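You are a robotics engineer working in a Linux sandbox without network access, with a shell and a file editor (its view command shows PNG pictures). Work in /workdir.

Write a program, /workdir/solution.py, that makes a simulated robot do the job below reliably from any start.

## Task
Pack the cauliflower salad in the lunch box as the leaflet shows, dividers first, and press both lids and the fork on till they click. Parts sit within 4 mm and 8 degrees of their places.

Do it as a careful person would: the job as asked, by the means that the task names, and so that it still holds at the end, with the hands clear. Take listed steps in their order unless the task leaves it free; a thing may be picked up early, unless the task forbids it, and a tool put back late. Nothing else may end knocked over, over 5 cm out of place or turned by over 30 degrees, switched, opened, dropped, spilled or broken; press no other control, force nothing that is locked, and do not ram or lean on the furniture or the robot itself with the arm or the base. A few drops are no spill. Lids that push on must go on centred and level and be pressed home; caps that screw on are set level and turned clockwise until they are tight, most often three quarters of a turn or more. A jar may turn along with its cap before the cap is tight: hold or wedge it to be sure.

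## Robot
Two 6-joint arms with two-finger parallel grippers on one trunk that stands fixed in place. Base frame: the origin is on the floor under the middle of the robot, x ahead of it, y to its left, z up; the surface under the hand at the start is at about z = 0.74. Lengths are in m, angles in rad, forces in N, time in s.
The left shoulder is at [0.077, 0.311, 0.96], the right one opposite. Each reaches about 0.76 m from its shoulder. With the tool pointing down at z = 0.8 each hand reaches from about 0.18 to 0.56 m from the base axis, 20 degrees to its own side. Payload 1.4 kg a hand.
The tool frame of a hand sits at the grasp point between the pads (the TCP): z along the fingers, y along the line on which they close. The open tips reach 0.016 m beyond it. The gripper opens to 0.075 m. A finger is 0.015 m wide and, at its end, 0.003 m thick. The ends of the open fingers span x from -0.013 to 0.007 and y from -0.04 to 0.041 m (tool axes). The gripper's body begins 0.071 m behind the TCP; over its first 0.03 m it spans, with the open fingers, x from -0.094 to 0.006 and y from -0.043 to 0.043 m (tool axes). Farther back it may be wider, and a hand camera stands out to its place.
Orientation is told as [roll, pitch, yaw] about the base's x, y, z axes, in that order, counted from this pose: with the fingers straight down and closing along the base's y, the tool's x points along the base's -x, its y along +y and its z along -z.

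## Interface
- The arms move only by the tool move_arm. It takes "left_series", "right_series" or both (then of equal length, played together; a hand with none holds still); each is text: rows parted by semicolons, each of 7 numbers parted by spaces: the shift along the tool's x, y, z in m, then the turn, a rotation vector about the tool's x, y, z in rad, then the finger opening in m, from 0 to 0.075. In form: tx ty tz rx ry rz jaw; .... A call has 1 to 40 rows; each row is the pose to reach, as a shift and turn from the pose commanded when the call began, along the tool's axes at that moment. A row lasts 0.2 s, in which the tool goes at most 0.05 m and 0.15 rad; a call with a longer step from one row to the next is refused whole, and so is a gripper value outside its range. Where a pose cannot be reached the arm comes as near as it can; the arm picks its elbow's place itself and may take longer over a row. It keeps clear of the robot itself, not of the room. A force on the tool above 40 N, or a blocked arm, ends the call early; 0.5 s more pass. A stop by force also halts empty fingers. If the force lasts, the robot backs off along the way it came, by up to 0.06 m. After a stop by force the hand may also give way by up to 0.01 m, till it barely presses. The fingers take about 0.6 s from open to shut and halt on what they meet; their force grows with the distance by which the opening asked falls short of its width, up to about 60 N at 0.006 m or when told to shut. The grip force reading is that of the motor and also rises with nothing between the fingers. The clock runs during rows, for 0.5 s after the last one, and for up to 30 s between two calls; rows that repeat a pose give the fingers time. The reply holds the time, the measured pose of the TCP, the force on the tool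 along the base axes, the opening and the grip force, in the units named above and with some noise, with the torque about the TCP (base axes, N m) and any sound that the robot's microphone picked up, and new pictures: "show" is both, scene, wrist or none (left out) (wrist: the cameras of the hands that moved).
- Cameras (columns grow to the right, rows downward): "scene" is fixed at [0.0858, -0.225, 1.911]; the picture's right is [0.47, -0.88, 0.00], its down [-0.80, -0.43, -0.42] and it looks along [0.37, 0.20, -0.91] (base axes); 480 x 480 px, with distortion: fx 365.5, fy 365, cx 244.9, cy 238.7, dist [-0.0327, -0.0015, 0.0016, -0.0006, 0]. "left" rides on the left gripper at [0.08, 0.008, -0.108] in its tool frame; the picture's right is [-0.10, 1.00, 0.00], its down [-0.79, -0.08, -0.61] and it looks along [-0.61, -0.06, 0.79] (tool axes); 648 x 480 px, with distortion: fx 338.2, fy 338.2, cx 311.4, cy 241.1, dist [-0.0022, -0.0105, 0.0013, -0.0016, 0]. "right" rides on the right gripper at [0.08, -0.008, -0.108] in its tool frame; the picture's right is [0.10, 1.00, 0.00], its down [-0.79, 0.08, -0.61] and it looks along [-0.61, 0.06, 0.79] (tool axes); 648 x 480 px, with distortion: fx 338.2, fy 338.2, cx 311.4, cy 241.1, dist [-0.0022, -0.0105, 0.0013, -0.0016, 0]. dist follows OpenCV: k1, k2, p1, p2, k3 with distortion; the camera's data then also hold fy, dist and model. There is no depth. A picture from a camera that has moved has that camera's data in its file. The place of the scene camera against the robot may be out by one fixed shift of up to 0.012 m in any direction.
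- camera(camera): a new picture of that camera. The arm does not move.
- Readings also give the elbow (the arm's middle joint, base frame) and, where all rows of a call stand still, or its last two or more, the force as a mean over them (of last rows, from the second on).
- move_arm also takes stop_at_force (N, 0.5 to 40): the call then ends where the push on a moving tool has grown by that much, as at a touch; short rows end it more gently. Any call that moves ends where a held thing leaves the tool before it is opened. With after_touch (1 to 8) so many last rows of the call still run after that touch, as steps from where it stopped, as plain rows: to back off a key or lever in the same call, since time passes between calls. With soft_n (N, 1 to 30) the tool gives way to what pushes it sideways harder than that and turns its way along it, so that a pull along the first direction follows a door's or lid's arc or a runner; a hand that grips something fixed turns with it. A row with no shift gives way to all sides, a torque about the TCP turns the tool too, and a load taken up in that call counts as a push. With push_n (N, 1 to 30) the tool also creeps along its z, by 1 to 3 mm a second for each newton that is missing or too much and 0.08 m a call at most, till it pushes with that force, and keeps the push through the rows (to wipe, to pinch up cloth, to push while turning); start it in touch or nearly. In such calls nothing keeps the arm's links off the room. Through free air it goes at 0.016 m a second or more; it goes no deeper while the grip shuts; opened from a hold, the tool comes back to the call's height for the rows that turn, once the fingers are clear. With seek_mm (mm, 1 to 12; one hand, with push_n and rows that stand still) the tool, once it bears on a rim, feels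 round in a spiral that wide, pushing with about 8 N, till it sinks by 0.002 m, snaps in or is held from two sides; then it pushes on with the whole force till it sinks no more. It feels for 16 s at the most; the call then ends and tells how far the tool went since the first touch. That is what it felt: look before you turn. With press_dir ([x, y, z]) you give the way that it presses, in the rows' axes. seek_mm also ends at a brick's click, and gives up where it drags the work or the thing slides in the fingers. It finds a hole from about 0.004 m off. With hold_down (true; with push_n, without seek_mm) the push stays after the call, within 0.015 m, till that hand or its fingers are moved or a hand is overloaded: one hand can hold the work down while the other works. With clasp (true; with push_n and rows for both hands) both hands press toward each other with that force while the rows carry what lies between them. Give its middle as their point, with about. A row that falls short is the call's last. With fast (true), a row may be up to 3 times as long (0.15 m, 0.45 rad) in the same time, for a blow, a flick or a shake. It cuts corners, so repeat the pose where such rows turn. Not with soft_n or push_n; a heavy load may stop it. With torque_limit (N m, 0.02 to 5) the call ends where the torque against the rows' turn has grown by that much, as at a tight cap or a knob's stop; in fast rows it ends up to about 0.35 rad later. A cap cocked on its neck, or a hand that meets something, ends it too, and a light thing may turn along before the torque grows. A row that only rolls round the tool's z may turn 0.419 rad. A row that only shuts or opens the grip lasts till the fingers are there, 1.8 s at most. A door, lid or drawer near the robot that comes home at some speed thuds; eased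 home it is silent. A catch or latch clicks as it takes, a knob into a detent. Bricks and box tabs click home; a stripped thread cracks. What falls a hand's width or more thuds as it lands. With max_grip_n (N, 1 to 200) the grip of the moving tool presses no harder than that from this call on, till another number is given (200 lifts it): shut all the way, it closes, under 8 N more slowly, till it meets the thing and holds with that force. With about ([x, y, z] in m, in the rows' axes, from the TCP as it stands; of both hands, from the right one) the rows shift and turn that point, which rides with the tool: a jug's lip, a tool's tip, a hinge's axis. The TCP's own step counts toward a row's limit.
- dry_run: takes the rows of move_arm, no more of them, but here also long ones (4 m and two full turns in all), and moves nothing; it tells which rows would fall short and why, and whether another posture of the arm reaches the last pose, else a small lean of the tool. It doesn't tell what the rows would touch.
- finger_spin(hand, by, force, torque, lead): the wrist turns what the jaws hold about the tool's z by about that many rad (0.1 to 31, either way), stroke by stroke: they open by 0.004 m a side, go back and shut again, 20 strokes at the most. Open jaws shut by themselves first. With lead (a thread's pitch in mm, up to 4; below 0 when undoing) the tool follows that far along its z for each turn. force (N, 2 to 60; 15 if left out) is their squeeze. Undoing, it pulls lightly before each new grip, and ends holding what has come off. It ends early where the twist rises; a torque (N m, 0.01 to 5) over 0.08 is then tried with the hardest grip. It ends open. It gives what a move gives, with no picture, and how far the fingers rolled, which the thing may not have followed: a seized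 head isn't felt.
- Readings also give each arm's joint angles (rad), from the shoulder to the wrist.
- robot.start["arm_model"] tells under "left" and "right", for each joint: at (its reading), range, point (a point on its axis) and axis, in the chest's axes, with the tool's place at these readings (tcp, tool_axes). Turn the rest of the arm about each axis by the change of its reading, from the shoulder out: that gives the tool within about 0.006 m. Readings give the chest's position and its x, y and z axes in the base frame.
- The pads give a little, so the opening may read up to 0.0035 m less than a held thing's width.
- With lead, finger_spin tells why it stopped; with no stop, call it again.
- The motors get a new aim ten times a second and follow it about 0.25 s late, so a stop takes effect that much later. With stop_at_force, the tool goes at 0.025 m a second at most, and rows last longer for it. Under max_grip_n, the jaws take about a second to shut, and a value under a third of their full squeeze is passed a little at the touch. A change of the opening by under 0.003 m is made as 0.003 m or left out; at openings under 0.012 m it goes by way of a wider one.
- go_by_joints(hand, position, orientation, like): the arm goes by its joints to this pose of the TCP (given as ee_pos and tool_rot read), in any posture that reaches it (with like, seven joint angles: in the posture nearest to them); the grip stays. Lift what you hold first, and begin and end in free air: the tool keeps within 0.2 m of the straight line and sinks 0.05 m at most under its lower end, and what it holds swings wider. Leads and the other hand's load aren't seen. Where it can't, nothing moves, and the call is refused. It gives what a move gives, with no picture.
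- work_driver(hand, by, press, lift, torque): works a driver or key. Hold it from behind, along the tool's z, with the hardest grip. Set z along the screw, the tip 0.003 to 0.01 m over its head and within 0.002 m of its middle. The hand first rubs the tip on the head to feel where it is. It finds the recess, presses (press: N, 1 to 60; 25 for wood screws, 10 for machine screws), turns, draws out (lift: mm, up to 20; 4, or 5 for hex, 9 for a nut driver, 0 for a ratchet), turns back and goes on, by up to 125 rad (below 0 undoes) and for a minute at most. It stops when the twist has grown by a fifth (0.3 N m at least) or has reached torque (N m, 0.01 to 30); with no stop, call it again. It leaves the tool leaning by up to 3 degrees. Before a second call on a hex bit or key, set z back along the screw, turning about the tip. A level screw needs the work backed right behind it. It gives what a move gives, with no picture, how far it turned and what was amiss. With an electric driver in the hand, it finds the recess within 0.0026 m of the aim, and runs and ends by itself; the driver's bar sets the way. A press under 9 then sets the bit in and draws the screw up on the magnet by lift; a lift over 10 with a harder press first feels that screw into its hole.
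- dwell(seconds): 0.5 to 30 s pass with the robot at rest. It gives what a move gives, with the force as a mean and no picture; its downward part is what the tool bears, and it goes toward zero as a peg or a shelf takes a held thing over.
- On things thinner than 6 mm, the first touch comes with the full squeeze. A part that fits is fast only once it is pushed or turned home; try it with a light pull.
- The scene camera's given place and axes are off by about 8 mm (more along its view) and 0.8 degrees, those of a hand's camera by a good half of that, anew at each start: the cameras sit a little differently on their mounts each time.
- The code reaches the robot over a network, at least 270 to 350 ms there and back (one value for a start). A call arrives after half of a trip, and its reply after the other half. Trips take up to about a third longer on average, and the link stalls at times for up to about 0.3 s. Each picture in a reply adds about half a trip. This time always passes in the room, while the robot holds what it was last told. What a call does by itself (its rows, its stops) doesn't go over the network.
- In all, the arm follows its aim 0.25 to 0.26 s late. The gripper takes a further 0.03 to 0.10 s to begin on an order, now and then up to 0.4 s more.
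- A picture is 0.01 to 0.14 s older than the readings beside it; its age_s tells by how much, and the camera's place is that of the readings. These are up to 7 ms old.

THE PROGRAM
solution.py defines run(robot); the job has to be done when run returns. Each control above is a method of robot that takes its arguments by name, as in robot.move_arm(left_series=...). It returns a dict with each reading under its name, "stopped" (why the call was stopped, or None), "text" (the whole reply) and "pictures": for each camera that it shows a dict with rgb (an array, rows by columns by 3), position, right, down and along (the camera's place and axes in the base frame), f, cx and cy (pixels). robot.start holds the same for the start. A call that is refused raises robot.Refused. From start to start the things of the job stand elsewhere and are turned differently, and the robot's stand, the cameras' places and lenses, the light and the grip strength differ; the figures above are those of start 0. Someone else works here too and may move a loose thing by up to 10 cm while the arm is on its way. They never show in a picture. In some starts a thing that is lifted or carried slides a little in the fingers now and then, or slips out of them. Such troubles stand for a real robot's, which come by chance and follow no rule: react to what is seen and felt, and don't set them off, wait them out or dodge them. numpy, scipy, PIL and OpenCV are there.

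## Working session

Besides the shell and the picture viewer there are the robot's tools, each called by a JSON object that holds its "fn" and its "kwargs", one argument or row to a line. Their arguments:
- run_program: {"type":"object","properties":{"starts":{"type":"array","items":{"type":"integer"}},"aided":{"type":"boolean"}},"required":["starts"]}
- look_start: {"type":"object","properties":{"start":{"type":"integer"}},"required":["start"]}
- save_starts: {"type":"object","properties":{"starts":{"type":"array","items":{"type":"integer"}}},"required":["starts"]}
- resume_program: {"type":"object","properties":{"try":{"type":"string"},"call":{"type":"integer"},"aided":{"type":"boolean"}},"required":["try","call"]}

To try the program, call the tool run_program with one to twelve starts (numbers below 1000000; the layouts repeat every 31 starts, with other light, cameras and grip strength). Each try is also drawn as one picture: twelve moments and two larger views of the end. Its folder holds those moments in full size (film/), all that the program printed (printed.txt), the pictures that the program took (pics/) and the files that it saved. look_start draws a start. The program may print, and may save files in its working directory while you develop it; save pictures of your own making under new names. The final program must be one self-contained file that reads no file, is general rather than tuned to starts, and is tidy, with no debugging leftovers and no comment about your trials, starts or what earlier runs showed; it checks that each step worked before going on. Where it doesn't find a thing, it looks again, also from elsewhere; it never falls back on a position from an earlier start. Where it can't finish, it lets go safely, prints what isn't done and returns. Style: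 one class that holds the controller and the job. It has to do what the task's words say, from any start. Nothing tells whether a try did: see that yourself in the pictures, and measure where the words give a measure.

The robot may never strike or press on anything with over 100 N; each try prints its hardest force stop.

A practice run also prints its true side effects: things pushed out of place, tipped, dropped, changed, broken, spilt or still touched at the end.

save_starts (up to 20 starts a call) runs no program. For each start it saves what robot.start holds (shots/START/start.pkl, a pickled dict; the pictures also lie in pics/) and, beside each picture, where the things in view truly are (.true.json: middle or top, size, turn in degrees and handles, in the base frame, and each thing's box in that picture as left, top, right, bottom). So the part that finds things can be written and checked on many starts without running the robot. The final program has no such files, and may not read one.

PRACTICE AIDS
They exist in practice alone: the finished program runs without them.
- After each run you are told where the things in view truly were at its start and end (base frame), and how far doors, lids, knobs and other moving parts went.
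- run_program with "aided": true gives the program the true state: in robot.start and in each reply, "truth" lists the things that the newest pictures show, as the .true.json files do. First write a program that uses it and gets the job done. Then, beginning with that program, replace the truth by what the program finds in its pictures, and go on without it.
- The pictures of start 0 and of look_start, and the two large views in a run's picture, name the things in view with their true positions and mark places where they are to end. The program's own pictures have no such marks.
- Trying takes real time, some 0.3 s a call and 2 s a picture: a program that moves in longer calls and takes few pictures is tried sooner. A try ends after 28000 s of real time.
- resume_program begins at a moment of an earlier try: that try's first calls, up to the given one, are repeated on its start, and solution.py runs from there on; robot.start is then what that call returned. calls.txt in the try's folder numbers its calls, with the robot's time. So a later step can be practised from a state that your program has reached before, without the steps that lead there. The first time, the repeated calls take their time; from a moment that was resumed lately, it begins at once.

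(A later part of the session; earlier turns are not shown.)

```bash
cd /workdir/dev && cat src/c_things.py src/d_ctrl.py
```

```text
# ---------------------------------------------------------------------------------- the things

def ring(radius, z, x=0.0, y=0.0):
    around = np.linspace(0, 2 * np.pi, 40, endpoint=False)
    return np.c_[x + radius * np.cos(around), y + radius * np.sin(around), z + 0 * around]


def rounded(size, corner, z, inset=0.0):
    """A level rectangle with rounded corners."""
    arcs = ring(corner - inset, z)
    arcs[:, :2] += np.sign(arcs[:, :2] + 1e-9) * (np.array(size[:2]) / 2 - corner)
    return arcs


def lathe(*profile):
    """Corners of a round body from pairs of radius and height in mm."""
    return np.vstack([ring(radius / 1000, z / 1000) for radius, z in profile])


def prism(*layers):
    """Corners of a body that is mirrored in y, from lists of x, half width and z in mm."""
    return np.vstack([grid(xs, [-half, half], zs) for xs, half, zs in layers]) / 1000


def cylinder(diameter, height, foot=0.0):
    return solid(shift(z=foot), (diameter, diameter, height), diameter / 2)


def face(name, height, x, y=None):
    """The patch of colour by which a thing is first found: a disc, or a strip if it has two sizes."""
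    return Record(colour=name, height=height, size=(x, y or x), corner=0.0 if y else x / 2)


BOX_SIZE = (0.162, 0.236, 0.05)
BOX_WALL = 0.003
BOX_FLOOR = 0.004
BOX_SHELL = part(np.vstack([rounded(BOX_SIZE, 0.0074, z, inset) for z, inset in
                            ((0.001, 0.0025), (0.003, 0.001), (0.048, 0), (0.0493, 0.0005), (0.05, 0.0018))]),
                 "teal", 0.005, above=0.006)
BOX_WALLS = [solid(shift(x=s * (BOX_SIZE[0] - BOX_WALL) / 2), (BOX_WALL, *BOX_SIZE[1:])) for s in (1, -1)] + \
            [solid(shift(y=s * (BOX_SIZE[1] - BOX_WALL) / 2), (BOX_SIZE[0], BOX_WALL, BOX_SIZE[2])) for s in (1, -1)]
FAR_RING, NEAR_RING = (0.0386, -0.0811), (-0.0391, -0.0811)
BOX_RINGS = [part(np.vstack([ring(0.0244, z, *middle) for z in (0.005, 0.0117)]), "not teal", 0.005, above=0.011, behind=BOX_WALLS)
             for middle in (FAR_RING, NEAR_RING)]
BOX_SOCKETS = [solid(shift(*middle), (0.0488, 0.0488, 0.0117), 0.0244) for middle in (FAR_RING, NEAR_RING)]
SLOTS = (0.0115, -0.046)
BOX_RIBS = [solid(shift(x, y), (0.006, 0.009, 0.044)) for x in (0.075, -0.075) for y in SLOTS]
PLATE = prism(([-77.5, 77.5], 1.5, [2, 42]), ([-75.5, 75.5], 0.9, [0, 44]))
PLATE_BODY = solid(np.eye(4), (0.155, 0.003, 0.044))
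FILLED_SLOTS = [part(PLATE + (0, y, BOX_FLOOR), "white", 0.005, above=0.007, weight=0.35, behind=BOX_WALLS + BOX_RIBS)
                for y in SLOTS]

# The workstation, from the middle of its cutting board.
BOARD = solid(np.eye(4), (0.232, 0.232, 0.008))
BOARD_TOP = part(prism(([-116, 116], 116, [7.5])), "white", 0.005)
BOARD_FACE = face("white", 0.008, 0.21, 0.21)
TABLE_LOW, TABLE_HIGH = np.array([-0.256, -0.9]), np.array([0.142, 0.224])
LEAFLET = solid(frame(about(1, 0.17), (0.054, -0.338, 0)) @ shift(x=0.05), (0.1, 0.428, 0.305))
WALL = solid(shift(0.199, 0, -0.1), (0.1, 3.0, 1.5))
ROBOT_BODY = [solid(shift(0.045, 0, 0.77), (0.26, 0.86, 0.092)), solid(shift(0.01, 0, 0.86), (0.2, 0.76, 1.0))]

PAD = np.array([-0.0015, 0.0, 0.008])       # where the fingers bear on a thing, in the tool frame
LEANS = np.arange(-0.39, 0.92, 0.13)
ROUND = np.arange(24) * np.pi / 12


def holds(height, headings=(0.0,), leans=LEANS, rolls=(0.0,), offsets=(0.0,)):
    """Ways to grip a thing, as poses of the tool in the thing's frame, and their cost. Fingers that
    come from the side aim a little short and low."""
    along, heading, lean, roll = grid(offsets, headings, leans, rolls).T
    rot = attitude(heading, lean, roll)
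    aim = np.c_[along - 0.004 * ramp(lean, 0.65, 0.9), 0 * along, height - 0.009 * ramp(lean, 1.15, 1.55)]
    return Record(poses=frame(rot, aim - rot @ PAD), cost=np.abs(roll) + 20 * np.abs(along - offsets[0]))


def slack(radius, rolls=(0.0,), pitches=(0.0,), drops=(0.0,)):
    """Poses from which a flat-bottomed thing comes down on its place when it is let go, and their cost."""
    roll, pitch, drop = grid(rolls, pitches, drops).T
    edge = frame(pos=radius * unit(np.c_[pitch, -roll, 0 * roll]))
    tilt = frame(about(1, pitch) @ about(0, roll))
    return Record(poses=frame(pos=np.outer(drop, UP)) @ edge @ tilt @ inverse(edge),
                  cost=4 * np.hypot(roll, pitch) + 90 * drop)


NO_SLACK = slack(0)


def kind(name, parts, bodies, places, **more):
    """What the program knows of one kind of thing.

    parts, held_parts: its outline, standing and in the fingers
    bodies, screens: the solids that keep the hand off, and that hide what is behind it
    places: x, y, z and yaw in the box's frame
    free: whether it stands at its place with nothing to guide or hold it
    face, inside: its first sign in the pictures, and points with the colour that they show
    turns: the yaws at which it looks the same
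    tipped: tilt and height of its middle when it has fallen over
    width, squeeze, holds: how it is gripped
    shoves: how far the fingers may move it as they take it in the box
    pushes: poses in which the shut fingers can slide it along
    slacks, table_slack: how it may be let go at each place, and on the table
    rest: how far above its place it is let go
    descent: the heights above that through which it sinks, from the one at which it is lined up
    nudges: the shifts with which it is offered, one for each try
    press: the opening and the point at which it is pressed home
    """
    outer = np.vstack([piece.corners for piece in parts])
    edges = outer[::3] if len(outer) > 60 else np.vstack([np.linspace(a, b, 6) for a in outer[::2] for b in outer[1::3]])
    usual = dict(held_parts=parts, screens=bodies, free=False, turns=ROUND, tipped=None, shoves=(0.0,), pushes=None,
                 slacks=[NO_SLACK] * len(places), table_slack=NO_SLACK, rest=0.0, descent=(0.012, 0),
                 nudges=np.zeros((2, 2)), press=None)
    return Record(name=name, parts=parts, bodies=bodies, places=[level(*place) for place in places], edges=edges,
                  height=outer[:, 2].max(), **{**usual, **more})


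FORK_HANDLE, FORK_HEAD = solid(shift(x=-0.0205), (0.1, 0.014, 0.012)), solid(shift(x=0.051), (0.04, 0.022, 0.003))
LID_CLIP = solid(shift(z=0.012), (0.025, 0.06, 0.017))
LID_FRAME = [solid(shift(x=s * 0.082), (0.014, 0.252, 0.012)) for s in (1, -1)] + \
            [solid(shift(y=s * 0.119), (0.178, 0.014, 0.012)) for s in (1, -1)]
RACK = solid(shift(z=-0.005), (0.09, 0.05, 0.018))

DIVIDER = kind(
    "divider",
    [part(PLATE, "white", 0.004, above=0.016, weight=0.4)],
    [PLATE_BODY], [(0, y, BOX_FLOOR) for y in SLOTS],
    held_parts=[part(PLATE, "white", 0.004, weight=0.4)] +
               [part(prism(([x], 0.8, [z])), "white", 0.0008, behind=[PLATE_BODY]) for x, z in grid((-77.5, 77.5), (2, 42))],
    face=face("white", 0.042, 0.14, 0.004), inside=[spot(prism((range(-70, 71, 10), 0, [25, 35])), "white")],
    width=0.003, squeeze=60, holds=holds(0.032, offsets=(-0.014, -0.028, -0.042)), turns=(0, np.pi),
    descent=(0.05, 0.043, 0.036, 0.029, 0.015, 0),
    nudges=np.array([(0, 0), (0, 0), (-2, 0), (2, 0), (0, 1.5), (0, -1.5), (-3.5, 0), (3.5, 0)]) / 1000)
FLORET = kind(
    "floret",
    [part(lathe((16.8, 17), (18.8, 19.3), (19.5, 23), (18.4, 26.2), (11, 32), (7, 33.3)), "cream", weight=0.15, rough=0.001)],
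    [cylinder(0.04, 0.028)], [(x, y, BOX_FLOOR) for x in (0.051, -0.051, 0) for y in (0.08925, 0.03925)],
    face=face("cream", 0.024, 0.028),
    inside=[spot(lathe((6, 24), (12, 22)), "cream"),
            spot(lathe((7, 2), (8, 6)), "stalk", -0.4, 0.6, behind=[cylinder(0.038, 0.011, foot=0.015)])],
    width=0.04, squeeze=5, holds=holds(0.022, rolls=(0, -0.1, 0.1, -0.2, 0.2, -0.45, 0.45)),
    slacks=[slack(0.01, drops=(0, 0.005))] * 6, shoves=(0, 0.002, 0.004, 0.006, 0.009),
    free=True, rest=0.0015, tipped=(1.13, 0.0195))
CUCUMBER = kind(
    "cucumber chunk",
    [part(lathe((20.3, 24)), "pale green", weight=0.25), part(lathe((20.3, 0.5), (20.3, 24)), "cucumber", 0.004, weight=0.15)],
    [cylinder(0.041, 0.024)], [(x, -0.0172, BOX_FLOOR) for x in (0.051, -0.051, 0)],
    face=face("cucumber", 0.024, 0.028),
    inside=[spot(lathe((14, 24)), "pale green", 0.05, 0.3, behind=[cylinder(0.042, 0.026)]),
            spot(lathe((20, 8), (20, 16)), "dark green", 0.05, 0.3, behind=[cylinder(0.042, 0.024)])],
    width=0.041, squeeze=6, holds=holds(0.022, leans=np.arange(-0.39, 1.6, 0.065)),
    slacks=[slack(0.02, rolls, drops=(0, 0.006, 0.012, 0.018)) for rolls in [(0, -0.1, 0.1, -0.19, 0.19)] * 2 + [(0,)]],
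    table_slack=slack(0.02, pitches=(0, 0.2, 0.4, 0.6, 0.8)), pushes=holds(0.021, headings=np.radians(range(0, 360, 5))).poses,
    free=True, rest=0.0015, tipped=(np.pi / 2, 0.0205))
CORN_CUP = kind(
    "corn cup",
    [part(lathe((19.4, 0.5), (26.8, 37.5), (26.3, 38.5)), "yellow", weight=0.25)],
    [cylinder(0.053, 0.038)], [(*NEAR_RING, BOX_FLOOR)],
    face=face("yellow", 0.034, 0.04), inside=[spot(lathe((8, 34), (18, 34)), "yellow")],
    width=0.053, squeeze=6, holds=holds(0.037))
POT = kind(
    "dressing pot",
    [part(lathe((20, 0.5), (22.4, 20), (22.4, 36.5)), "pot", above=0.012, weight=0.25)],
    [cylinder(0.045, 0.037)], [(*FAR_RING, BOX_FLOOR)],
    face=face("pale green", 0.035, 0.028), inside=[spot(lathe((12, 35)), "pale green", 0.05, 0.3), spot(lathe((22, 25)), "pot")],
    width=0.045, squeeze=6, holds=holds(0.033))
POT_LID = kind(
    "dressing pot lid",
    [part(lathe((25.8, 0.3), (25.8, 11), (24.8, 12)), "green", weight=0.3)],
    [cylinder(0.052, 0.012)], [(*FAR_RING, 0.032)],
    face=face("green", 0.012, 0.04), inside=[spot(lathe((8, 12), (20, 12)), "green")],
    width=0.052, squeeze=8, holds=holds(0.0135, leans=np.arange(-0.39, 1.35, 0.13)), descent=(0.013, 0), press=(0.0, (0, 0, 0.012)),
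    table_slack=slack(0.026, pitches=(0, 0.2, -0.2, 0.4, -0.4)),
    nudges=np.array([(0, 0), (2.5, 0), (-2.5, 0), (0, 2.5), (0, -2.5), (0, 0)]) / 1000)
BOX_LID = kind(
    "lunch box lid",
    [part(prism(([-85, 85], 122, [0.3, 11.5])), "teal", 0.005, weight=0.5),
     part(prism(([-12.5, 12.5], 30, [13, 26.5]), ([-11, 11], 30, [29])), "teal", weight=0.3)],
    [solid(np.eye(4), (0.17, 0.244, 0.012)), LID_CLIP], [(0, 0, 0.041)], screens=LID_FRAME + [LID_CLIP],
    face=face("teal", 0.022, 0.018, 0.05), inside=[spot(grid([-0.008, 0, 0.008], [-0.02, 0, 0.02], [0.025]), "teal")],
    width=0.06, squeeze=30, holds=holds(0.026), turns=(0, np.pi), rest=0.001, press=(OPEN, (0, 0, 0.012)))
FORK = kind(
    "fork",
    [part(prism(([-70.5, 29.5], 7, [0, 11.7])), "orange", weight=0.3, behind=[FORK_HEAD]),
     part(prism(([29.5], 7, [0, 2.5]), ([41], 11.5, [0, 2.5]), ([70.5], 10.5, [0, 2])), "orange", weight=0.3, behind=[FORK_HANDLE])],
    [FORK_HANDLE, FORK_HEAD], [(0, -0.0057, 0.065, -np.pi / 2)],
    face=face("orange", 0.006, 0.13, 0.01), inside=[spot(prism((range(-65, 30, 6), 2, [8])), "orange")],
    width=0.014, squeeze=20, holds=holds(0.0135, headings=(0, np.pi), offsets=(-0.055,)), turns=(0,),
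    slacks=[slack(0.007, rolls=(0, -0.07, 0.07, -0.14, 0.14, -0.21, 0.21))], rest=0.001, descent=(0.01, 0), press=(0.0, (-0.006, 0, 0.012)))

SHUT_BOX = [Record(**{**vars(piece), "corners": apply(BOX_LID.places[0], piece.corners)}) for piece in BOX_LID.parts]
STEPS = (DIVIDER, FLORET, CUCUMBER, CORN_CUP, POT, POT_LID, BOX_LID, FORK)


def middle_of(thing):
    return apply(thing.pose, UP[None] * thing.kind.height / 2)[0]

class Packer:
    """Drives the two arms and does the job."""

    def __init__(self, robot):
        self.robot = robot
        self.arms = [self.new_arm(side, robot.start) for side in ("left", "right")]
        self.left, self.right = self.arms
        self.box = None
        self.board = None
        self.room = ROBOT_BODY
        self.things = []
        self.refuted = []
        self.shunned = []
        self.sightings = []
        self.clicked = False

    # ------------------------------------------------------------------------------ moving

    @staticmethod
    def new_arm(side, reply):
        q, picture = read_joints(side, reply), reply["pictures"][side]
        axes = Rotation.from_matrix(np.c_[picture["right"], picture["down"], picture["along"]]).as_matrix()
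        return Record(side=side, q=q, aim=q.copy(), lag=FRICTION_LAG.copy(), jaw=OPEN, width=OPEN, force=np.zeros(3),
                      mount=inverse(forward(side, q)) @ frame(axes, picture["position"]),
                      errors=USUAL_ERRORS.copy(), tips=None, greys=[], parked=False, held=None, grip=None, slipped=False)

    def other(self, arm):
        return self.left if arm is self.right else self.right

    @staticmethod
    def tool(arm):
        return true_tool(arm.side, arm.errors, arm.q)

    @staticmethod
    def joints(arm, tools):
        """The joint readings at which the tool truly has these poses."""
        q = backward(arm.side, inverse(stand_error(arm.side, arm.errors)) @ tools)
        return q - joint_errors(arm.errors, q - arm.errors[:6])

    def reach(self, arm, tools):
        """How far each pose keeps the joints from their limits; negative where it is out of reach."""
        q = self.joints(arm, tools)
        room = np.minimum(q + FRICTION_LAG[0] - JOINT_LOW, JOINT_HIGH - q - FRICTION_LAG[1])
        return np.nan_to_num(room.min(-1), nan=-1.0) - 0.02

    def play(self, arm, aims, jaws, **options):
        """Sends commanded joint angles as rows and takes in the reply. Tells why it stopped, if it did."""
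        rows, last = [], arm.aim
        for aim, jaw in zip(aims, np.broadcast_to(jaws, len(aims))):
            step = offset(forward(arm.side, aim), forward(arm.side, last))
            count = int(max(length(step[:3]) / 0.045, length(step[3:]) / 0.135)) + 1
            rows += [(last + (aim - last) * k / count, jaw) for k in range(1, count + 1)]
            last = aim
        for first in range(0, len(rows), 40):
            batch = rows[first:first + 40]
            steps = inverse(forward(arm.side, arm.aim)) @ forward(arm.side, np.array([aim for aim, _ in batch]))
            numbers = np.c_[offset(steps, np.eye(4)), [jaw for _, jaw in batch]]
            series = "; ".join(" ".join(f"{n:.6f}" for n in row) for row in numbers)
            reply = self.robot.move_arm(**{arm.side + "_series": series}, **options)
            arm.aim, arm.jaw = batch[-1]
            self.take_in(arm, reply)
            if reply["stopped"] or "out of reach" in reply["text"]:
                self.hold_still(arm)
                return reply["stopped"] or "out of reach"
        return None

    def hold_still(self, arm):
        """After a call that fell short, makes the arm's present pose, or one a little higher, the commanded one."""
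        for back in (0, 0.02, 0.06):
            arm.aim = np.clip(arm.motor - (0, back, 0, 0, 0, 0), JOINT_LOW + 0.01 + back, JOINT_HIGH - 0.01 - back)
            pose = forward(arm.side, arm.aim)
            heading, lean, roll = angles_of(pose).tolist()
            try:
                self.robot.go_by_joints(hand=arm.side, position=pose[:3, 3].tolist(), orientation=[roll, -lean, heading])
< truncated lines 272-330 >
... return False
        count = int(np.abs(step).max() / 0.014) + 1
        stopped = self.follow(arm, arm.q + step * np.arange(1, count + 1)[:, None] / count, **options)
        if free and not stopped and not self.held_up(arm, goal):
            for joint in np.nonzero(step)[0]:
                way, gain = int(step[joint] > 0), 0.6 if abs(step[joint]) > 0.015 else 0.25
                arm.lag[way, joint] += gain * np.clip(arm.aim[joint] - arm.q[joint] - arm.lag[way, joint], -0.01, 0.01)
            arm.lag = FRICTION_LAG * np.clip(arm.lag / FRICTION_LAG, 0.4, 2.0)
        return True

    def held_up(self, arm, goal):
        """Whether the tool has stayed higher above a pose than the joints' friction can explain."""
        return self.tool(arm)[2, 3] > goal[2, 3] + 0.009

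    def settle(self, arm, goal, lever=0.07, free=True):
        """Creeps till the tool is as near to the pose as it gets. Tells whether it moved at all."""
        steps = 0
        while steps < 4 and self.creep(arm, goal, lever, free):
            steps += 1
        return steps > 0

    def set_jaw(self, arm, jaw, **options):
        self.play(arm, [arm.aim] * 3, np.clip(jaw, 0, OPEN), **options)

    # ------------------------------------------------------------------------------ keeping clear

    def solids(self, skip, shape):
        return [block for thing in self.things if thing is not skip for block in carried(thing.pose, getattr(thing.kind, shape))]

    def obstacles(self, skip=None):
        return self.room + (carried(self.box, BOX_WALLS + BOX_RIBS) if self.box is not None else []) + self.solids(skip, "bodies")

    def screens(self, skip=None):
        return self.room + carried(self.box, BOX_WALLS + BOX_RIBS + BOX_SOCKETS) + self.solids(skip, "screens")

    @staticmethod
    def clearance(arm, tools, points, blocks, most=0.05):
        """For each tool pose the least distance of the wrist and of these points of the hand from
        the table and the solids. What is far from the fingers is less surely placed."""
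        motor = wrist_motor(arm.side, tools)
        world = np.concatenate([apply(tools, points), motor], -2)
        doubt = np.r_[0.004 * ramp(-points[:, 2], 0.03, 0.06), np.full(motor.shape[-2], 0.007)]
        least = np.minimum(world[..., 2] - TABLE, nearest(world, blocks, most + 0.007))
        return np.minimum((least - doubt).min(-1), most)

    @staticmethod
    def bulk(arm):
        """Points on the hand and its load, in the tool frame."""
        points = hand_points(max(arm.width, 0.02))
        return np.vstack([points, apply(inverse(arm.grip), arm.held.kind.edges)]) if arm.held else points

    def route(self, arm, goal, margin):
        """Tool poses to the goal that keep the hand and its load clear, by way of two corners if need be."""
        start, points, blocks = self.tool(arm), self.bulk(arm), self.obstacles(arm.held)
        ends = np.array([start, goal])
        spare = self.clearance(arm, ends, points, blocks) - 0.002
        step, turn = (0.02, 0.07) if arm.held else (0.03, 0.09)
        detours = [[]]
        for back, rise in sorted(grid([0, 0.04, 0.08, 0.13, 0.2], [0, 0.03, 0.07]), key=length)[1:]:
            top, front = max(start[2, 3], goal[2, 3]) + rise, max(start[0, 3], goal[0, 3]) - back
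            corners = [frame(end[:3, :3], (min(end[0, 3], front), end[1, 3], top)) for end in (start, goal)]
            detours += [corners, corners[:1], corners[1:]]
        best, best_room = None, -np.inf
        for corners in detours:
            stops = [start] + corners + [goal]
            path = np.vstack([line(a, b, step, turn) for a, b in zip(stops, stops[1:])])
            if self.reach(arm, path).min() < -0.015 or np.abs(np.diff(self.joints(arm, path), axis=0)).max(initial=0) > 0.35:
                continue
            room = self.clearance(arm, path, points, blocks, margin + 0.005)
            need = np.minimum(margin, (spare + 0.15 * length(path[:, None, :3, 3] - ends[:, :3, 3])).min(1))
            if (room >= need).all():
                return path
            if (room >= np.minimum(need, need / 2)).all() and (room - need).min() > best_room:
                best, best_room = path, (room - need).min()
        return best

    def travel(self, arm, goal, margin=0.015):
        """Goes to a pose through free air, by way of the arm's own side if need be, and with the other
        arm out of the way. Tells whether it got there."""
        self.park(self.other(arm))
        path = self.route(arm, goal, margin)
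        if path is None and not arm.parked:
            self.park(arm)
            path = self.route(arm, goal, margin)
        arm.parked = arm.slipped = False
        return path is not None and not self.drive(arm, path)

    def park(self, arm):
        """Takes the arm back to its side; a load stays level."""
        sign = 1 if arm is self.left else -1
        for _ in range(3):
            if not arm.parked:
                lean, roll = angles_of(self.tool(arm))[1:] if arm.held else (0.25, 0.0)
                path = self.route(arm, frame(attitude(sign * 0.5, lean, roll), (0.31, sign * 0.46, 0.98)), 0.03)
                if path is None:
                    self.rise(arm, 0.03)
                else:
                    arm.parked = not self.drive(arm, path)

    @staticmethod
    def above(arm, tool, height, plumb=False):
        """Poses at these heights over a pose of the tool. Unless the way is to be plumb, empty fingers
        first slide in their own plane, past what is between them."""
        across = tool[:3, 1]
        slant = np.zeros(3) if arm.held or plumb else across * (1, 1, 0) * across[2] / (across[2] ** 2 - 1)
        return frame(pos=np.multiply.outer(height, UP) + np.multiply.outer(np.minimum(height, 0.025), slant)) @ tool

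    def rise(self, arm, height=HOVER, plumb=False):
        start = self.tool(arm)
        path = self.above(arm, start, line(start, raised(start, height), step=0.008)[:, 2, 3] - start[2, 3], plumb)
        path = path[np.logical_and.accumulate(self.reach(arm, path) > -0.02)]
        return len(path) > 0 and not self.drive(arm, path)

    # ------------------------------------------------------------------------------ looking

    def look(self, arm):
        """A picture from the arm's camera, with its colours balanced on the gripper's grey."""
        picture = self.robot.camera(camera=arm.side)["pictures"][arm.side]
        view = Record(arm=arm, q=arm.q, pose=self.camera_pose(arm, arm.errors, arm.q), colours={},
                      image=picture["rgb"].astype(np.float32), centre=np.array([picture["cx"], picture["cy"]]),
                      focal=np.array([picture["f"], picture.get("fy", picture["f"])]),
                      dist=np.array(picture.get("dist", np.zeros(5))))
        gripper = gripper_mask(view, true_mount(arm.mount, arm.errors), arm.width)
        view.gripper = np.float32(cv2.dilate(gripper, disc(10 if arm.tips is None else 2)))
        if len(arm.greys) < 20:
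            arm.greys.append(grey_of(view.image[cv2.erode(gripper, disc(20)) > 0]))
        gain = GRIPPER_GREY / np.mean(arm.greys, 0)
        view.ceiling = 255 * gain.min()
        view.image = np.float32(np.minimum(view.image * gain, view.ceiling))
        return view

    @staticmethod
    def camera_pose(arm, errors, q):
        return true_tool(arm.side, errors, q) @ true_mount(arm.mount, errors)

    def viewpoints(self, arm, target, ranges, margin, rolls=(0.0,), depression=0.33):
        """Free tool poses from which the target shows in the part of the picture that the gripper leaves free."""
        bearing = np.arctan2(*(target - SHOULDER[arm.side])[1::-1])
        heading, lean, roll, far = grid(bearing + np.arange(-1.2, 1.21, 0.2), np.arange(-0.15, 0.8, 0.15), rolls, ranges).T
        mount = true_mount(arm.mount, arm.errors)
        aim = mount[:3, 3] + far[:, None] * (mount[:3, :3] @ unit(np.array([0, -depression, 1])))
        rot = attitude(heading, lean, roll)
        tools = frame(rot, target - np.einsum("nij,nj->ni", rot, aim))
        tools = tools[self.reach(arm, tools) > 0.03]
        return tools[self.clearance(arm, tools, hand_points(OPEN), self.obstacles(), margin + 0.01) > margin]

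    def look_at(self, arm, target, far, lean, turn, margin=0.02):
        """Takes a picture of a place from about that far, with about that lean and turn of the hand."""
        tools = self.viewpoints(arm, target, far * np.array([1, 1.15, 1.35]), margin)
        heading = turn + 0.7 * np.arctan2(*(target - SHOULDER[arm.side])[1::-1])
        cost = [length((angles_of(tool)[:2] - (heading, lean)) * (0.5, 1))
                + 4 * abs(length((tool @ arm.mount)[:3, 3] - target) - far) for tool in tools]
        for index in np.argsort(cost)[:6]:
            if self.travel(arm, tools[index], margin):
                return self.look(arm)
        return None

    # ------------------------------------------------------------------------------ calibration

    def find_box(self, view):
        """The box by this view alone. At first sight its rings have to show which way round it stands."""
        best = None
        for guess in box_guesses(view):
            for turn in (0, np.pi) if self.box is None else (np.pi * (self.box[0, 0] < 0),):
                found = self.fit_box(view, guess @ level(0, 0, 0, turn))
                rings = fit([view], found.pose, BOX_RINGS, [1e-4] * 6, (3,))
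                if found.seen > 0.4 and found.share > (best.share if best else 0.75):
                    best = found if self.box is not None or rings.share > 0.7 and rings.visible > 12 else best
            if best and best.share > 0.87:
                break
        return best

    @staticmethod
    def fit_box(view, guess):
        spread = [0.02] * 3 + [0.07] * 3
        rough = fit([view], guess, [BOX_SHELL], spread, (60, 40, 25, 12, 6)).pose
        return fit([view], rough, [BOX_SHELL] + BOX_RINGS, spread, (5, 3, 3))

    def add_sighting(self, view, found):
        """Keeps where a camera saw the box, weighted by the fit and by the play of the joints. One
        that disagrees with the others shows that the box was moved, or else is thrown away."""
        play = jacobian(view.arm.side, view.q, found.pose[:3, 3]) * 0.0014
        weight = np.linalg.cholesky(np.linalg.inv(2 * np.linalg.inv(found.information) + play @ play.T)).T
        stay = self.sightings[-1].stay if self.sightings else 0
        sighting = Record(view=view, box=inverse(view.pose) @ found.pose, weight=weight, stay=stay, guess=found.pose)
        before = [arm.errors for arm in self.arms], self.box
        self.sightings.append(sighting)
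        for _ in self.sightings[-2:]:
            if self.solve_errors() < 6:
                return True
            (self.left.errors, self.right.errors), self.box = before
            sighting.stay += 1
        self.sightings.pop()
        return False

    def solve_errors(self):
        """Finds the arms' errors that agree with all sightings of the box, which may have been moved
        between stays, and with the fingertips' places in the pictures. Tells the last misfit."""
        size = len(USUAL_ERRORS)
        firsts = {sighting.stay: sighting.guess for sighting in self.sightings}

        def misfits(x):
            out, stays = [], x[2 * size:].reshape(-1, 3)
            boxes = frame(about(2, stays[:, 2]), np.c_[stays[:, :2], np.full(len(stays), TABLE)])
            for arm, errors in zip(self.arms, x[:2 * size].reshape(2, -1)):
                own = [s for s in self.sightings if s.view.arm is arm]
                out.append((errors - USUAL_ERRORS) / ERROR_SPREAD)
                if own:
                    seen = self.camera_pose(arm, errors, np.array([s.view.q for s in own])) @ np.array([s.box for s in own])
                    gaps = offset(seen, boxes[[s.stay for s in own]])
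                    for sighting, gap in zip(own, gaps):
                        sighting.misfit = sighting.weight @ gap
                        out.append(sighting.misfit)
                if arm.tips is not None:
                    tips = (FINGERTIP + (0, OPEN / 2, 0)) * np.array([[1, -1, 1], [1, 1, 1]])
                    pixels = lens(own[0].view, apply(inverse(true_mount(arm.mount, errors)), tips))
                    out.append((pixels - arm.tips).ravel() / 0.4)
            return np.concatenate(out)

        start = np.r_[self.left.errors, self.right.errors, np.ravel([(*p[:2, 3], yaw_of(p)) for p in firsts.values()])]
        result = least_squares(misfits, start, loss="soft_l1", f_scale=3, x_scale=0.01, ftol=1e-4, max_nfev=25)
        self.left.errors, self.right.errors = result.x[:2 * size].reshape(2, -1)
        self.box = level(*result.x[-3:-1], TABLE, result.x[-1])
        for sighting in self.sightings:
            sighting.view.pose = self.camera_pose(sighting.view.arm, sighting.view.arm.errors, sighting.view.q)
        return np.abs(self.sightings[-1].misfit).max()

    def calibrate(self, arm, count=12):
        """Looks at the box from postures that differ as much as they can."""
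        visited, views = [], []
        for _ in range(count + 6):
            margin = 0.06 if len(views) < 2 else 0.03
            tools = self.viewpoints(arm, self.box[:3, 3] + 0.025 * UP, (0.23, 0.27, 0.32), margin, (-0.45, -0.2, 0, 0.2, 0.45))
            q = self.joints(arm, tools)
            spread = length(q[:, None] - np.array(visited)).min(1) if views else -length(q - np.median(q, 0))
            if visited and not views:
                spread[length(q[:, None] - np.array(visited)).min(1) < 0.3] = -np.inf
            visited.append(q[spread.argmax()])
            if not self.travel(arm, tools[spread.argmax()], margin):
                continue
            view = self.look(arm)
            found = self.fit_box(view, self.box)
            if found.share < 0.75 or found.seen < 0.4:
                found = self.find_box(view)
            if found and self.add_sighting(view, found):
                views.append(view)
            if len(views) == count:
                break
        arm.tips = fingertip_pixels(views)
        self.solve_errors()

    def locate_box(self):
        """First sight of the box, and a cautious guess at the leaflet behind it."""
        for y, lean in grid((-0.06, 0.06, -0.2), (0.3, 0.5, 0.12)):
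            self.travel(self.right, frame(attitude(0.2, lean), (0.37, y, 1.0)))
            view = self.look(self.right)
            found = self.find_box(view)
            if found and self.add_sighting(view, found):
                (x, y), self.sightings = self.box[:2, 3], []
                self.room = ROBOT_BODY + [solid(frame(about(1, 0.15), (x + 0.15, y, TABLE)), (0.1, 2.0, 0.6)),
                                          solid(shift(x, y, TABLE), (1.0, 2.0, 0.05))]
                return
        raise RuntimeError("the lunch box was not found")
```

```bash
cd /workdir/dev && sed -n 68,135p src/d_ctrl.py; cat src/e_find.py
```

```text
    def hold_still(self, arm):
        """After a call that fell short, makes the arm's present pose, or one a little higher, the commanded one."""
        for back in (0, 0.02, 0.06):
            arm.aim = np.clip(arm.motor - (0, back, 0, 0, 0, 0), JOINT_LOW + 0.01 + back, JOINT_HIGH - 0.01 - back)
            pose = forward(arm.side, arm.aim)
            heading, lean, roll = angles_of(pose).tolist()
            try:
                self.robot.go_by_joints(hand=arm.side, position=pose[:3, 3].tolist(), orientation=[roll, -lean, heading])
                break
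            except self.robot.Refused:
                arm.aim = arm.motor
        self.take_in(arm, self.robot.dwell(seconds=0.5))

    def take_in(self, arm, reply):
        arm.motor = read_joints(arm.side, reply)
        arm.q = np.clip(arm.q, arm.motor - BACKLASH, arm.motor + BACKLASH)
        arm.width = reply[arm.side + "_gripper_width"]
        arm.force = np.array(reply.get(arm.side + "_mean force", reply[arm.side + "_ft_force"]))
        self.clicked |= any(row.startswith("heard") and ("click" in row or "snap" in row) for row in reply["text"].split("\n"))
        if arm.held:
            pose = arm.held.pose = self.tool(arm) @ inverse(arm.grip)
            if arm.width < 0.4 * arm.held.kind.width:
                arm.held.pose = level(*pose[:2, 3], min(pose[2, 3], TABLE + BOX_SIZE[2] * self.in_box(pose[:3, 3])), yaw_of(pose))
                arm.held.sure, arm.held, arm.slipped = False, None, True

    def follow(self, arm, goals, **options):
        """Moves through joint angles, leading each joint by the lag that its friction causes."""
        aims, anchor, way, run = [], arm.q, np.zeros(6), np.zeros(6)
        lead = np.clip(arm.aim - arm.q, *(0.8 * arm.lag))
        for goal in goals:
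            step = np.where(np.abs(goal - anchor) > 0.0006, goal - anchor, 0)
            run = np.where(step * way < 0, 0, run) + step
            way = np.where(step == 0, way, np.sign(step))
            wanted = np.where(way == 0, lead, np.where(way > 0, arm.lag[1], arm.lag[0]))
            if not aims and np.abs(wanted - lead).max() > 0.01:
                aims.append(anchor + 0.1 * lead + 0.9 * wanted)
            lead, anchor = wanted, anchor + step
            aims.append(anchor + lead)
        stopped = self.play(arm, aims + aims[-1:] * 2, arm.jaw, **options)
        if not stopped:
            arm.q = np.where(np.abs(run) > 0.015, arm.motor - way * BACKLASH, arm.q)
        return stopped

    def drive(self, arm, path, **options):
        return self.follow(arm, self.joints(arm, path), **options)

    def fine_step(self, arm, goal, lever):
        """The best change of the joints toward a pose. A joint sticks and slips in a very small
        step, so each one either stays or makes a fair step, and the others make up for it."""
        full = np.nan_to_num(self.joints(arm, goal) - arm.q) * (self.reach(arm, goal) > -0.1)
        rows = jacobian(arm.side, arm.q + full / 2) * np.array([1, 1, 0.6, lever, lever, lever])[:, None]
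        best, best_cost = np.zeros(6), length(rows @ full)
        for moving in grid(*[(0, 1)] * 6)[1:].astype(bool):
            step = np.zeros(6)
            step[moving] = np.linalg.lstsq(rows[:, moving], rows @ full, rcond=None)[0]
            scatter = np.where(np.abs(step) < 0.015, 0.003, 0.0015) * moving
            cost = np.hypot(length(rows @ (full - step)), np.linalg.norm(rows * scatter))
            if cost < best_cost and np.abs(step[moving]).min() > 0.004:
                best, best_cost = step, cost
        return best

    def creep(self, arm, goal, lever=0.07, free=True, **options):
        """A short, exact move at a steady pace; lever weighs turns against shifts. In free air it
        also learns the joints' lags. Tells whether anything was left to do; after a slip nothing is."""
        step = self.fine_step(arm, goal, lever)
        if arm.slipped or not step.any():
            return False
        count = int(np.abs(step).max() / 0.014) + 1

    # ------------------------------------------------------------------------------ finding the things

    def find_board(self, views):
        """Finds the cutting board, and by it the table's edges, the leaflet and the wall."""
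        x, y = self.box[:2, 3]
        for guess in patches(views, BOARD_FACE, (x - 0.02, y + 0.24), (x + 0.15, y + 0.45), 2):
            found = fit(views, guess, [BOARD_TOP], [0.02, 0.02, 0.002, 0.003, 0.003, 0.02], (40, 25, 12, 6, 4))
            if found.share > 0.5:
                self.board = level(*found.pose[:2, 3], TABLE, yaw_of(found.pose))
                self.room = ROBOT_BODY + carried(self.board, [BOARD, LEAFLET, WALL])
                return True
        return False

    def ground(self, points):
        """The height of what is under points, and their distance from the step at the board's edge."""
        step = distance(points * (1, 1, 0), solid(shift(z=-1 - TABLE) @ self.board, (*2 * BOARD.half[:2], 2)))
        return TABLE + np.where(step < 0, 2 * BOARD.half[2], BOX_FLOOR * self.in_box(points)), np.abs(step)

    def in_box(self, points, margin=0.0):
        return (np.abs((points - self.box[:3, 3]) @ self.box[:3, :2]) < np.array(BOX_SIZE[:2]) / 2 + margin).all(-1)

    def covered(self):
        """Whether the lid lies loose on the box and hides it."""
        return any(not lid.fast and self.in_box(lid.pose[:3, 3], 0.05) and not any(lid is arm.held for arm in self.arms)
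                   for lid in self.of_kind(BOX_LID))

    @staticmethod
    def match(kind, guess, views, spread, widths, screens, spots=None, hand=None):
        """Fits a thing to the views and scores the fit by its outline and by the colours of so many
        spots, or leniently by the first. For a thing in the hand, the spread is in the axes of that tool pose."""
        parts, axes = (kind.parts, np.eye(3)) if hand is None else (kind.held_parts, hand[:3, :3])
        found = fit(views[:4], guess, parts, spread, widths, screens, axes)
        fills = [filling(views, found.pose, area, screens, not spots) for area in kind.inside[:spots or 1]]
        found.fills = fills
        found.score = found.share * float(ramp(found.seen, 0.1, 0.3)) * np.prod(fills)
        found.sure = found.score > 0.5 and min(fills) > 0.85 and tilt_of(found.pose) < 0.06
        return found

    def examine(self, kind, guess, views, screens, lift=0.0):
        """Fits a thing near a rough pose, in each of the ways in which it may lie there, on the ground or
        on something that lifts it."""
        middle = apply(guess, UP[None] * kind.height / 2)[0]
        views = sorted([view for view in views if in_view(view, middle + UP * kind.height / 2)],
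                       key=lambda view: length(view.pose[:3, 3] - middle))
        floor, step = self.ground(middle)
        upright = level(*middle[:2], guess[2, 3] if lift else floor + (0.005 if kind is DIVIDER else 0), yaw_of(guess))
        firm, loose = (0.002, 0.003, 1.0), (0.005, 0.15, 0.94)      # spread in height and tilt, and credit
        tries = [(upright @ level(0, 0, 0, turn), *(loose if lift else firm)) for turn in ((0, np.pi) if kind is FORK else (0,))]
        if tilt_of(guess) > 0.06 or guess[2, 3] > upright[2, 3] + 0.004:
            tries.append((guess, *loose))
        at_edge = len(kind.turns) > 2 and step < 0.03
        if at_edge:
            outward = np.round(np.arctan2(*(middle - self.board[:3, 3])[1::-1]) / (np.pi / 2)) * np.pi / 2
            tries += [(level(*middle[:2], 2 * (TABLE + BOARD.half[2]) - floor), *firm),
                      (level(*middle[:2], TABLE + 0.006, outward) @ frame(about(1, 0.25)), 0.005, 0.2, 0.94)]
        spots = 1 if kind is CUCUMBER and self.in_box(middle) else len(kind.inside)     # its skin is too dark there
        finds = []

        def attempt(pose, rise, tilt, credit):
            spread = [0.01, 0.01, rise, tilt, tilt, max(1e-3 if len(kind.turns) > 2 else 0.1, tilt * (tilt > 0.1))]
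            widths = (40, 25, 16, 10, 7, 6) if kind is BOX_LID and credit < 1 else (16, 10, 7, 6)
            found = self.match(kind, pose, views, spread, widths, screens, spots)
            support = self.ground(apply(found.pose, ring(0.008, 0)))[0].max()
            found.score *= 0.6 if at_edge and credit == 1 and abs(found.pose[2, 3] - support) > 0.005 else credit
            finds.append(found)
            return found.score > 0.88

        if not any(attempt(*each) for each in tries) and kind.tipped:
            (tilt, height), centre = kind.tipped, level(*finds[0].pose[:2, 3], upright[2, 3])
            for turn in ROUND[::3]:
                pose = raised(centre, height) @ frame(about(2, turn) @ about(1, tilt)) @ shift(z=-0.6 * kind.height)
                if attempt(pose, 0.003 + lift / 10, 0.15, 0.9) or max(found.score for found in finds) < 0.1:
                    break
        self.last_finds = finds
        return max(finds, key=lambda found: found.score)

    def detect(self, views, middle, extent, least):
        """Adds the missing things that the views show around a point. By the box they may lie on top of something."""
        low = np.maximum(middle[:2] - extent, self.board[:2, 3] + TABLE_LOW)
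        high = np.minimum(middle[:2] + extent, self.board[:2, 3] + TABLE_HIGH)
        self.admit(self.candidates(views, low, high, 0.0), least)
        low, high = np.maximum(low, self.box[:2, 3] - (0.13, 0.17)), np.minimum(high, self.box[:2, 3] + (0.13, 0.17))
        self.admit([found for lift in (0.016, 0.032, 0.048, 0.064) for found in self.candidates(views, low, high, lift)],
                   max(least, 0.45))

    def candidates(self, views, low, high, lift):
        """Fits of the missing kinds of things within these bounds. Those that have misled before count less."""
        screens, finds = self.screens(), []
        for kind in filter(self.missing, STEPS) if (high - low > 0.01).all() else ():
            for guess in patches(views, kind.face, low, high, len(kind.places) + 5, lift):
                if distance(guess[:3, 3] + 0.02 * UP, carried(self.board, [LEAFLET])[0]) > 0.01:
                    found = self.examine(kind, guess, views, screens, lift)
                    found.kind = kind
                    found.score *= 0.6 ** sum(other is kind and length(place - found.pose[:3, 3]) < 0.03
                                              for other, place in self.refuted)
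                    finds.append(found)
        self.all_finds = finds
        return finds

    def admit(self, finds, least):
        """Takes the best of the fits for things, unless they lie within something else."""
        for found in sorted(finds, key=lambda found: (found.kind is not BOX_LID, -found.score)):
            kind, foot = found.kind, found.pose[:3, 3]
            thing = Record(kind=kind, pose=found.pose, sure=found.sure, place=None, fast=False, doubted=False, tries=0)
            clash = (any(length(middle_of(thing) - middle_of(other)) < 0.025 for other in self.things)
                     or kind is DIVIDER and nearest(foot[None], self.solids(None, "bodies"), 0.01)[0] < 0
                     or kind is BOX_LID and self.in_box(foot, 0.06) and foot[2] < TABLE + 0.015)
            if found.score > least and not clash and self.missing(kind):
                self.things.append(thing)

    def of_kind(self, kind):
        return [thing for thing in self.things if thing.kind is kind]

    def missing(self, kind):
        return len(kind.places) - len(self.of_kind(kind))

    def survey(self):
        """Looks over the whole table, from other sides too as long as something is missing."""
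        for turn, lean, ahead in ((0, 0.1, 0), (0.6, 0.25, 0.04), (-0.6, 0.0, -0.03)):
            views = []
            for arm, targets in ((self.left, ((-0.12, 0.1), (0.1, 0.2), (0.1, 0.44), (-0.1, 0.48), (-0.1, 0.27))),
                                 (self.right, ((0.06, -0.35), (-0.11, -0.3), (-0.13, -0.05), (0.02, -0.03)))):
                for x, y in targets:
                    views.append(self.look_at(arm, self.box[:3, 3] + (x + ahead, y, 0), 0.28, lean, turn))
            views = [view for view in views if view]
            if self.board is not None or self.find_board(views):
                self.things = [thing for thing in self.things if thing.place is not None]
                self.detect(views, self.box[:3, 3], 1.0, 0.3)
                if not any(self.missing(kind) for kind in STEPS):
                    return
        if self.board is None:
            raise RuntimeError("the cutting board was not found")

    def follow_box(self, view):
        """Takes the box to be where this view shows it, with all that is in it. Tells whether it is shown."""
        if self.covered():
            return False
        guess = level(*self.box[:2, 3], TABLE, yaw_of(self.box))
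        lid = next((thing for thing in self.of_kind(BOX_LID) if thing.fast), None)
        if view.arm.held and view.arm.held.kind is BOX_LID:
            view = cleared(view)
        slots = [FILLED_SLOTS[thing.place] for thing in self.of_kind(DIVIDER) if thing.fast]
        found = fit([view], guess, SHUT_BOX if lid else [BOX_SHELL] + BOX_RINGS + slots,
                    [0.002, 0.002, 0.0008, 0.003, 0.003, 0.01], (14, 8, 4, 3), self.solids(lid, "screens"))
        self.last_box = found
        if found.share < 0.4 or found.visible < 24:
            return False
        self.move_box(found.pose)
        return True

    def move_box(self, pose):
        for thing in self.things:
            if self.in_box(middle_of(thing)) and not any(thing is arm.held for arm in self.arms):
                thing.pose = pose @ inverse(self.box) @ thing.pose
        self.box = pose

    def recover_box(self, arm):
        """Finds the box anew from farther off."""
        for turn, lean in ((0, 0.1), (0.5, 0.3), (-0.5, 0.0)):
            view = self.look_at(arm, self.box[:3, 3], 0.3, lean, turn)
            found = view and not self.follow_box(view) and self.find_box(view)
            if found:
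                self.move_box(level(*found.pose[:2, 3], TABLE, yaw_of(found.pose)))
            if view and self.follow_box(view):
                return
        raise RuntimeError("the lunch box was lost from sight")

    def confirm(self, thing, views, tilt=0.003):
        """Corrects the pose of a thing by views that should show it. Tells whether they do."""
        tilt = max(tilt, 0.05 * (tilt_of(thing.pose) > 0.06))
        spread = [0.006, 0.006, 0.0015 + 0.01 * tilt, tilt, tilt, 1e-3 if len(thing.kind.turns) > 2 else 0.05]
        found = self.match(thing.kind, thing.pose, views, spread, (20, 12, 6, 4), self.screens(thing))
        self.last_confirm = found
        if found.score > 0.25:
            thing.pose = found.pose
        return found.score > 0.25

    def look_around(self, point):
        """Close views of a place from three sides. In the box they are steep, and lined up on the box."""
        arm = min(self.arms, key=lambda arm: length(point - SHOULDER[arm.side]))
        boxed, views = self.in_box(point) and not self.covered(), []
        for turn, lean in ((-0.7, 0.1), (0.0, -0.1), (0.7, 0.1)) if boxed else ((-0.9, 0.6), (0.0, 0.1), (0.9, 0.6)):
            view = self.look_at(arm, point, 0.21, lean, turn)
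            if view and (not boxed or self.follow_box(view)):
                view.box = self.box
                views.append(view)
        for view in views:
            view.pose = self.box @ inverse(view.box) @ view.pose
        if boxed and not views:
            self.recover_box(arm)
        return views

    def study(self, thing):
        """Looks closely at a thing that was not seen well. If it is not plainly there, a better fit is
        sought around it, and if it is gone, over the whole table."""
        middle = middle_of(thing)
        views = self.look_around(middle)
        found = self.examine(thing.kind, thing.pose, views, self.screens(thing))
        self.things = [other for other in self.things if other is not thing]
        if found.score < 0.3 and thing.doubted:
            self.refuted.append((thing.kind, thing.pose[:3, 3]))
        if found.score < 0.7:
            self.detect(views, middle, 0.11, max(0.5, found.score + 0.1))
        if self.missing(thing.kind) and found.score > 0.3:
            thing.pose, thing.sure = found.pose, True
            self.things.append(thing)
            return
        if self.missing(thing.kind):
            self.survey()
        for other in self.of_kind(thing.kind):
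            if length(middle_of(other) - middle) < 0.01:
                other.sure = other.doubted = True
```

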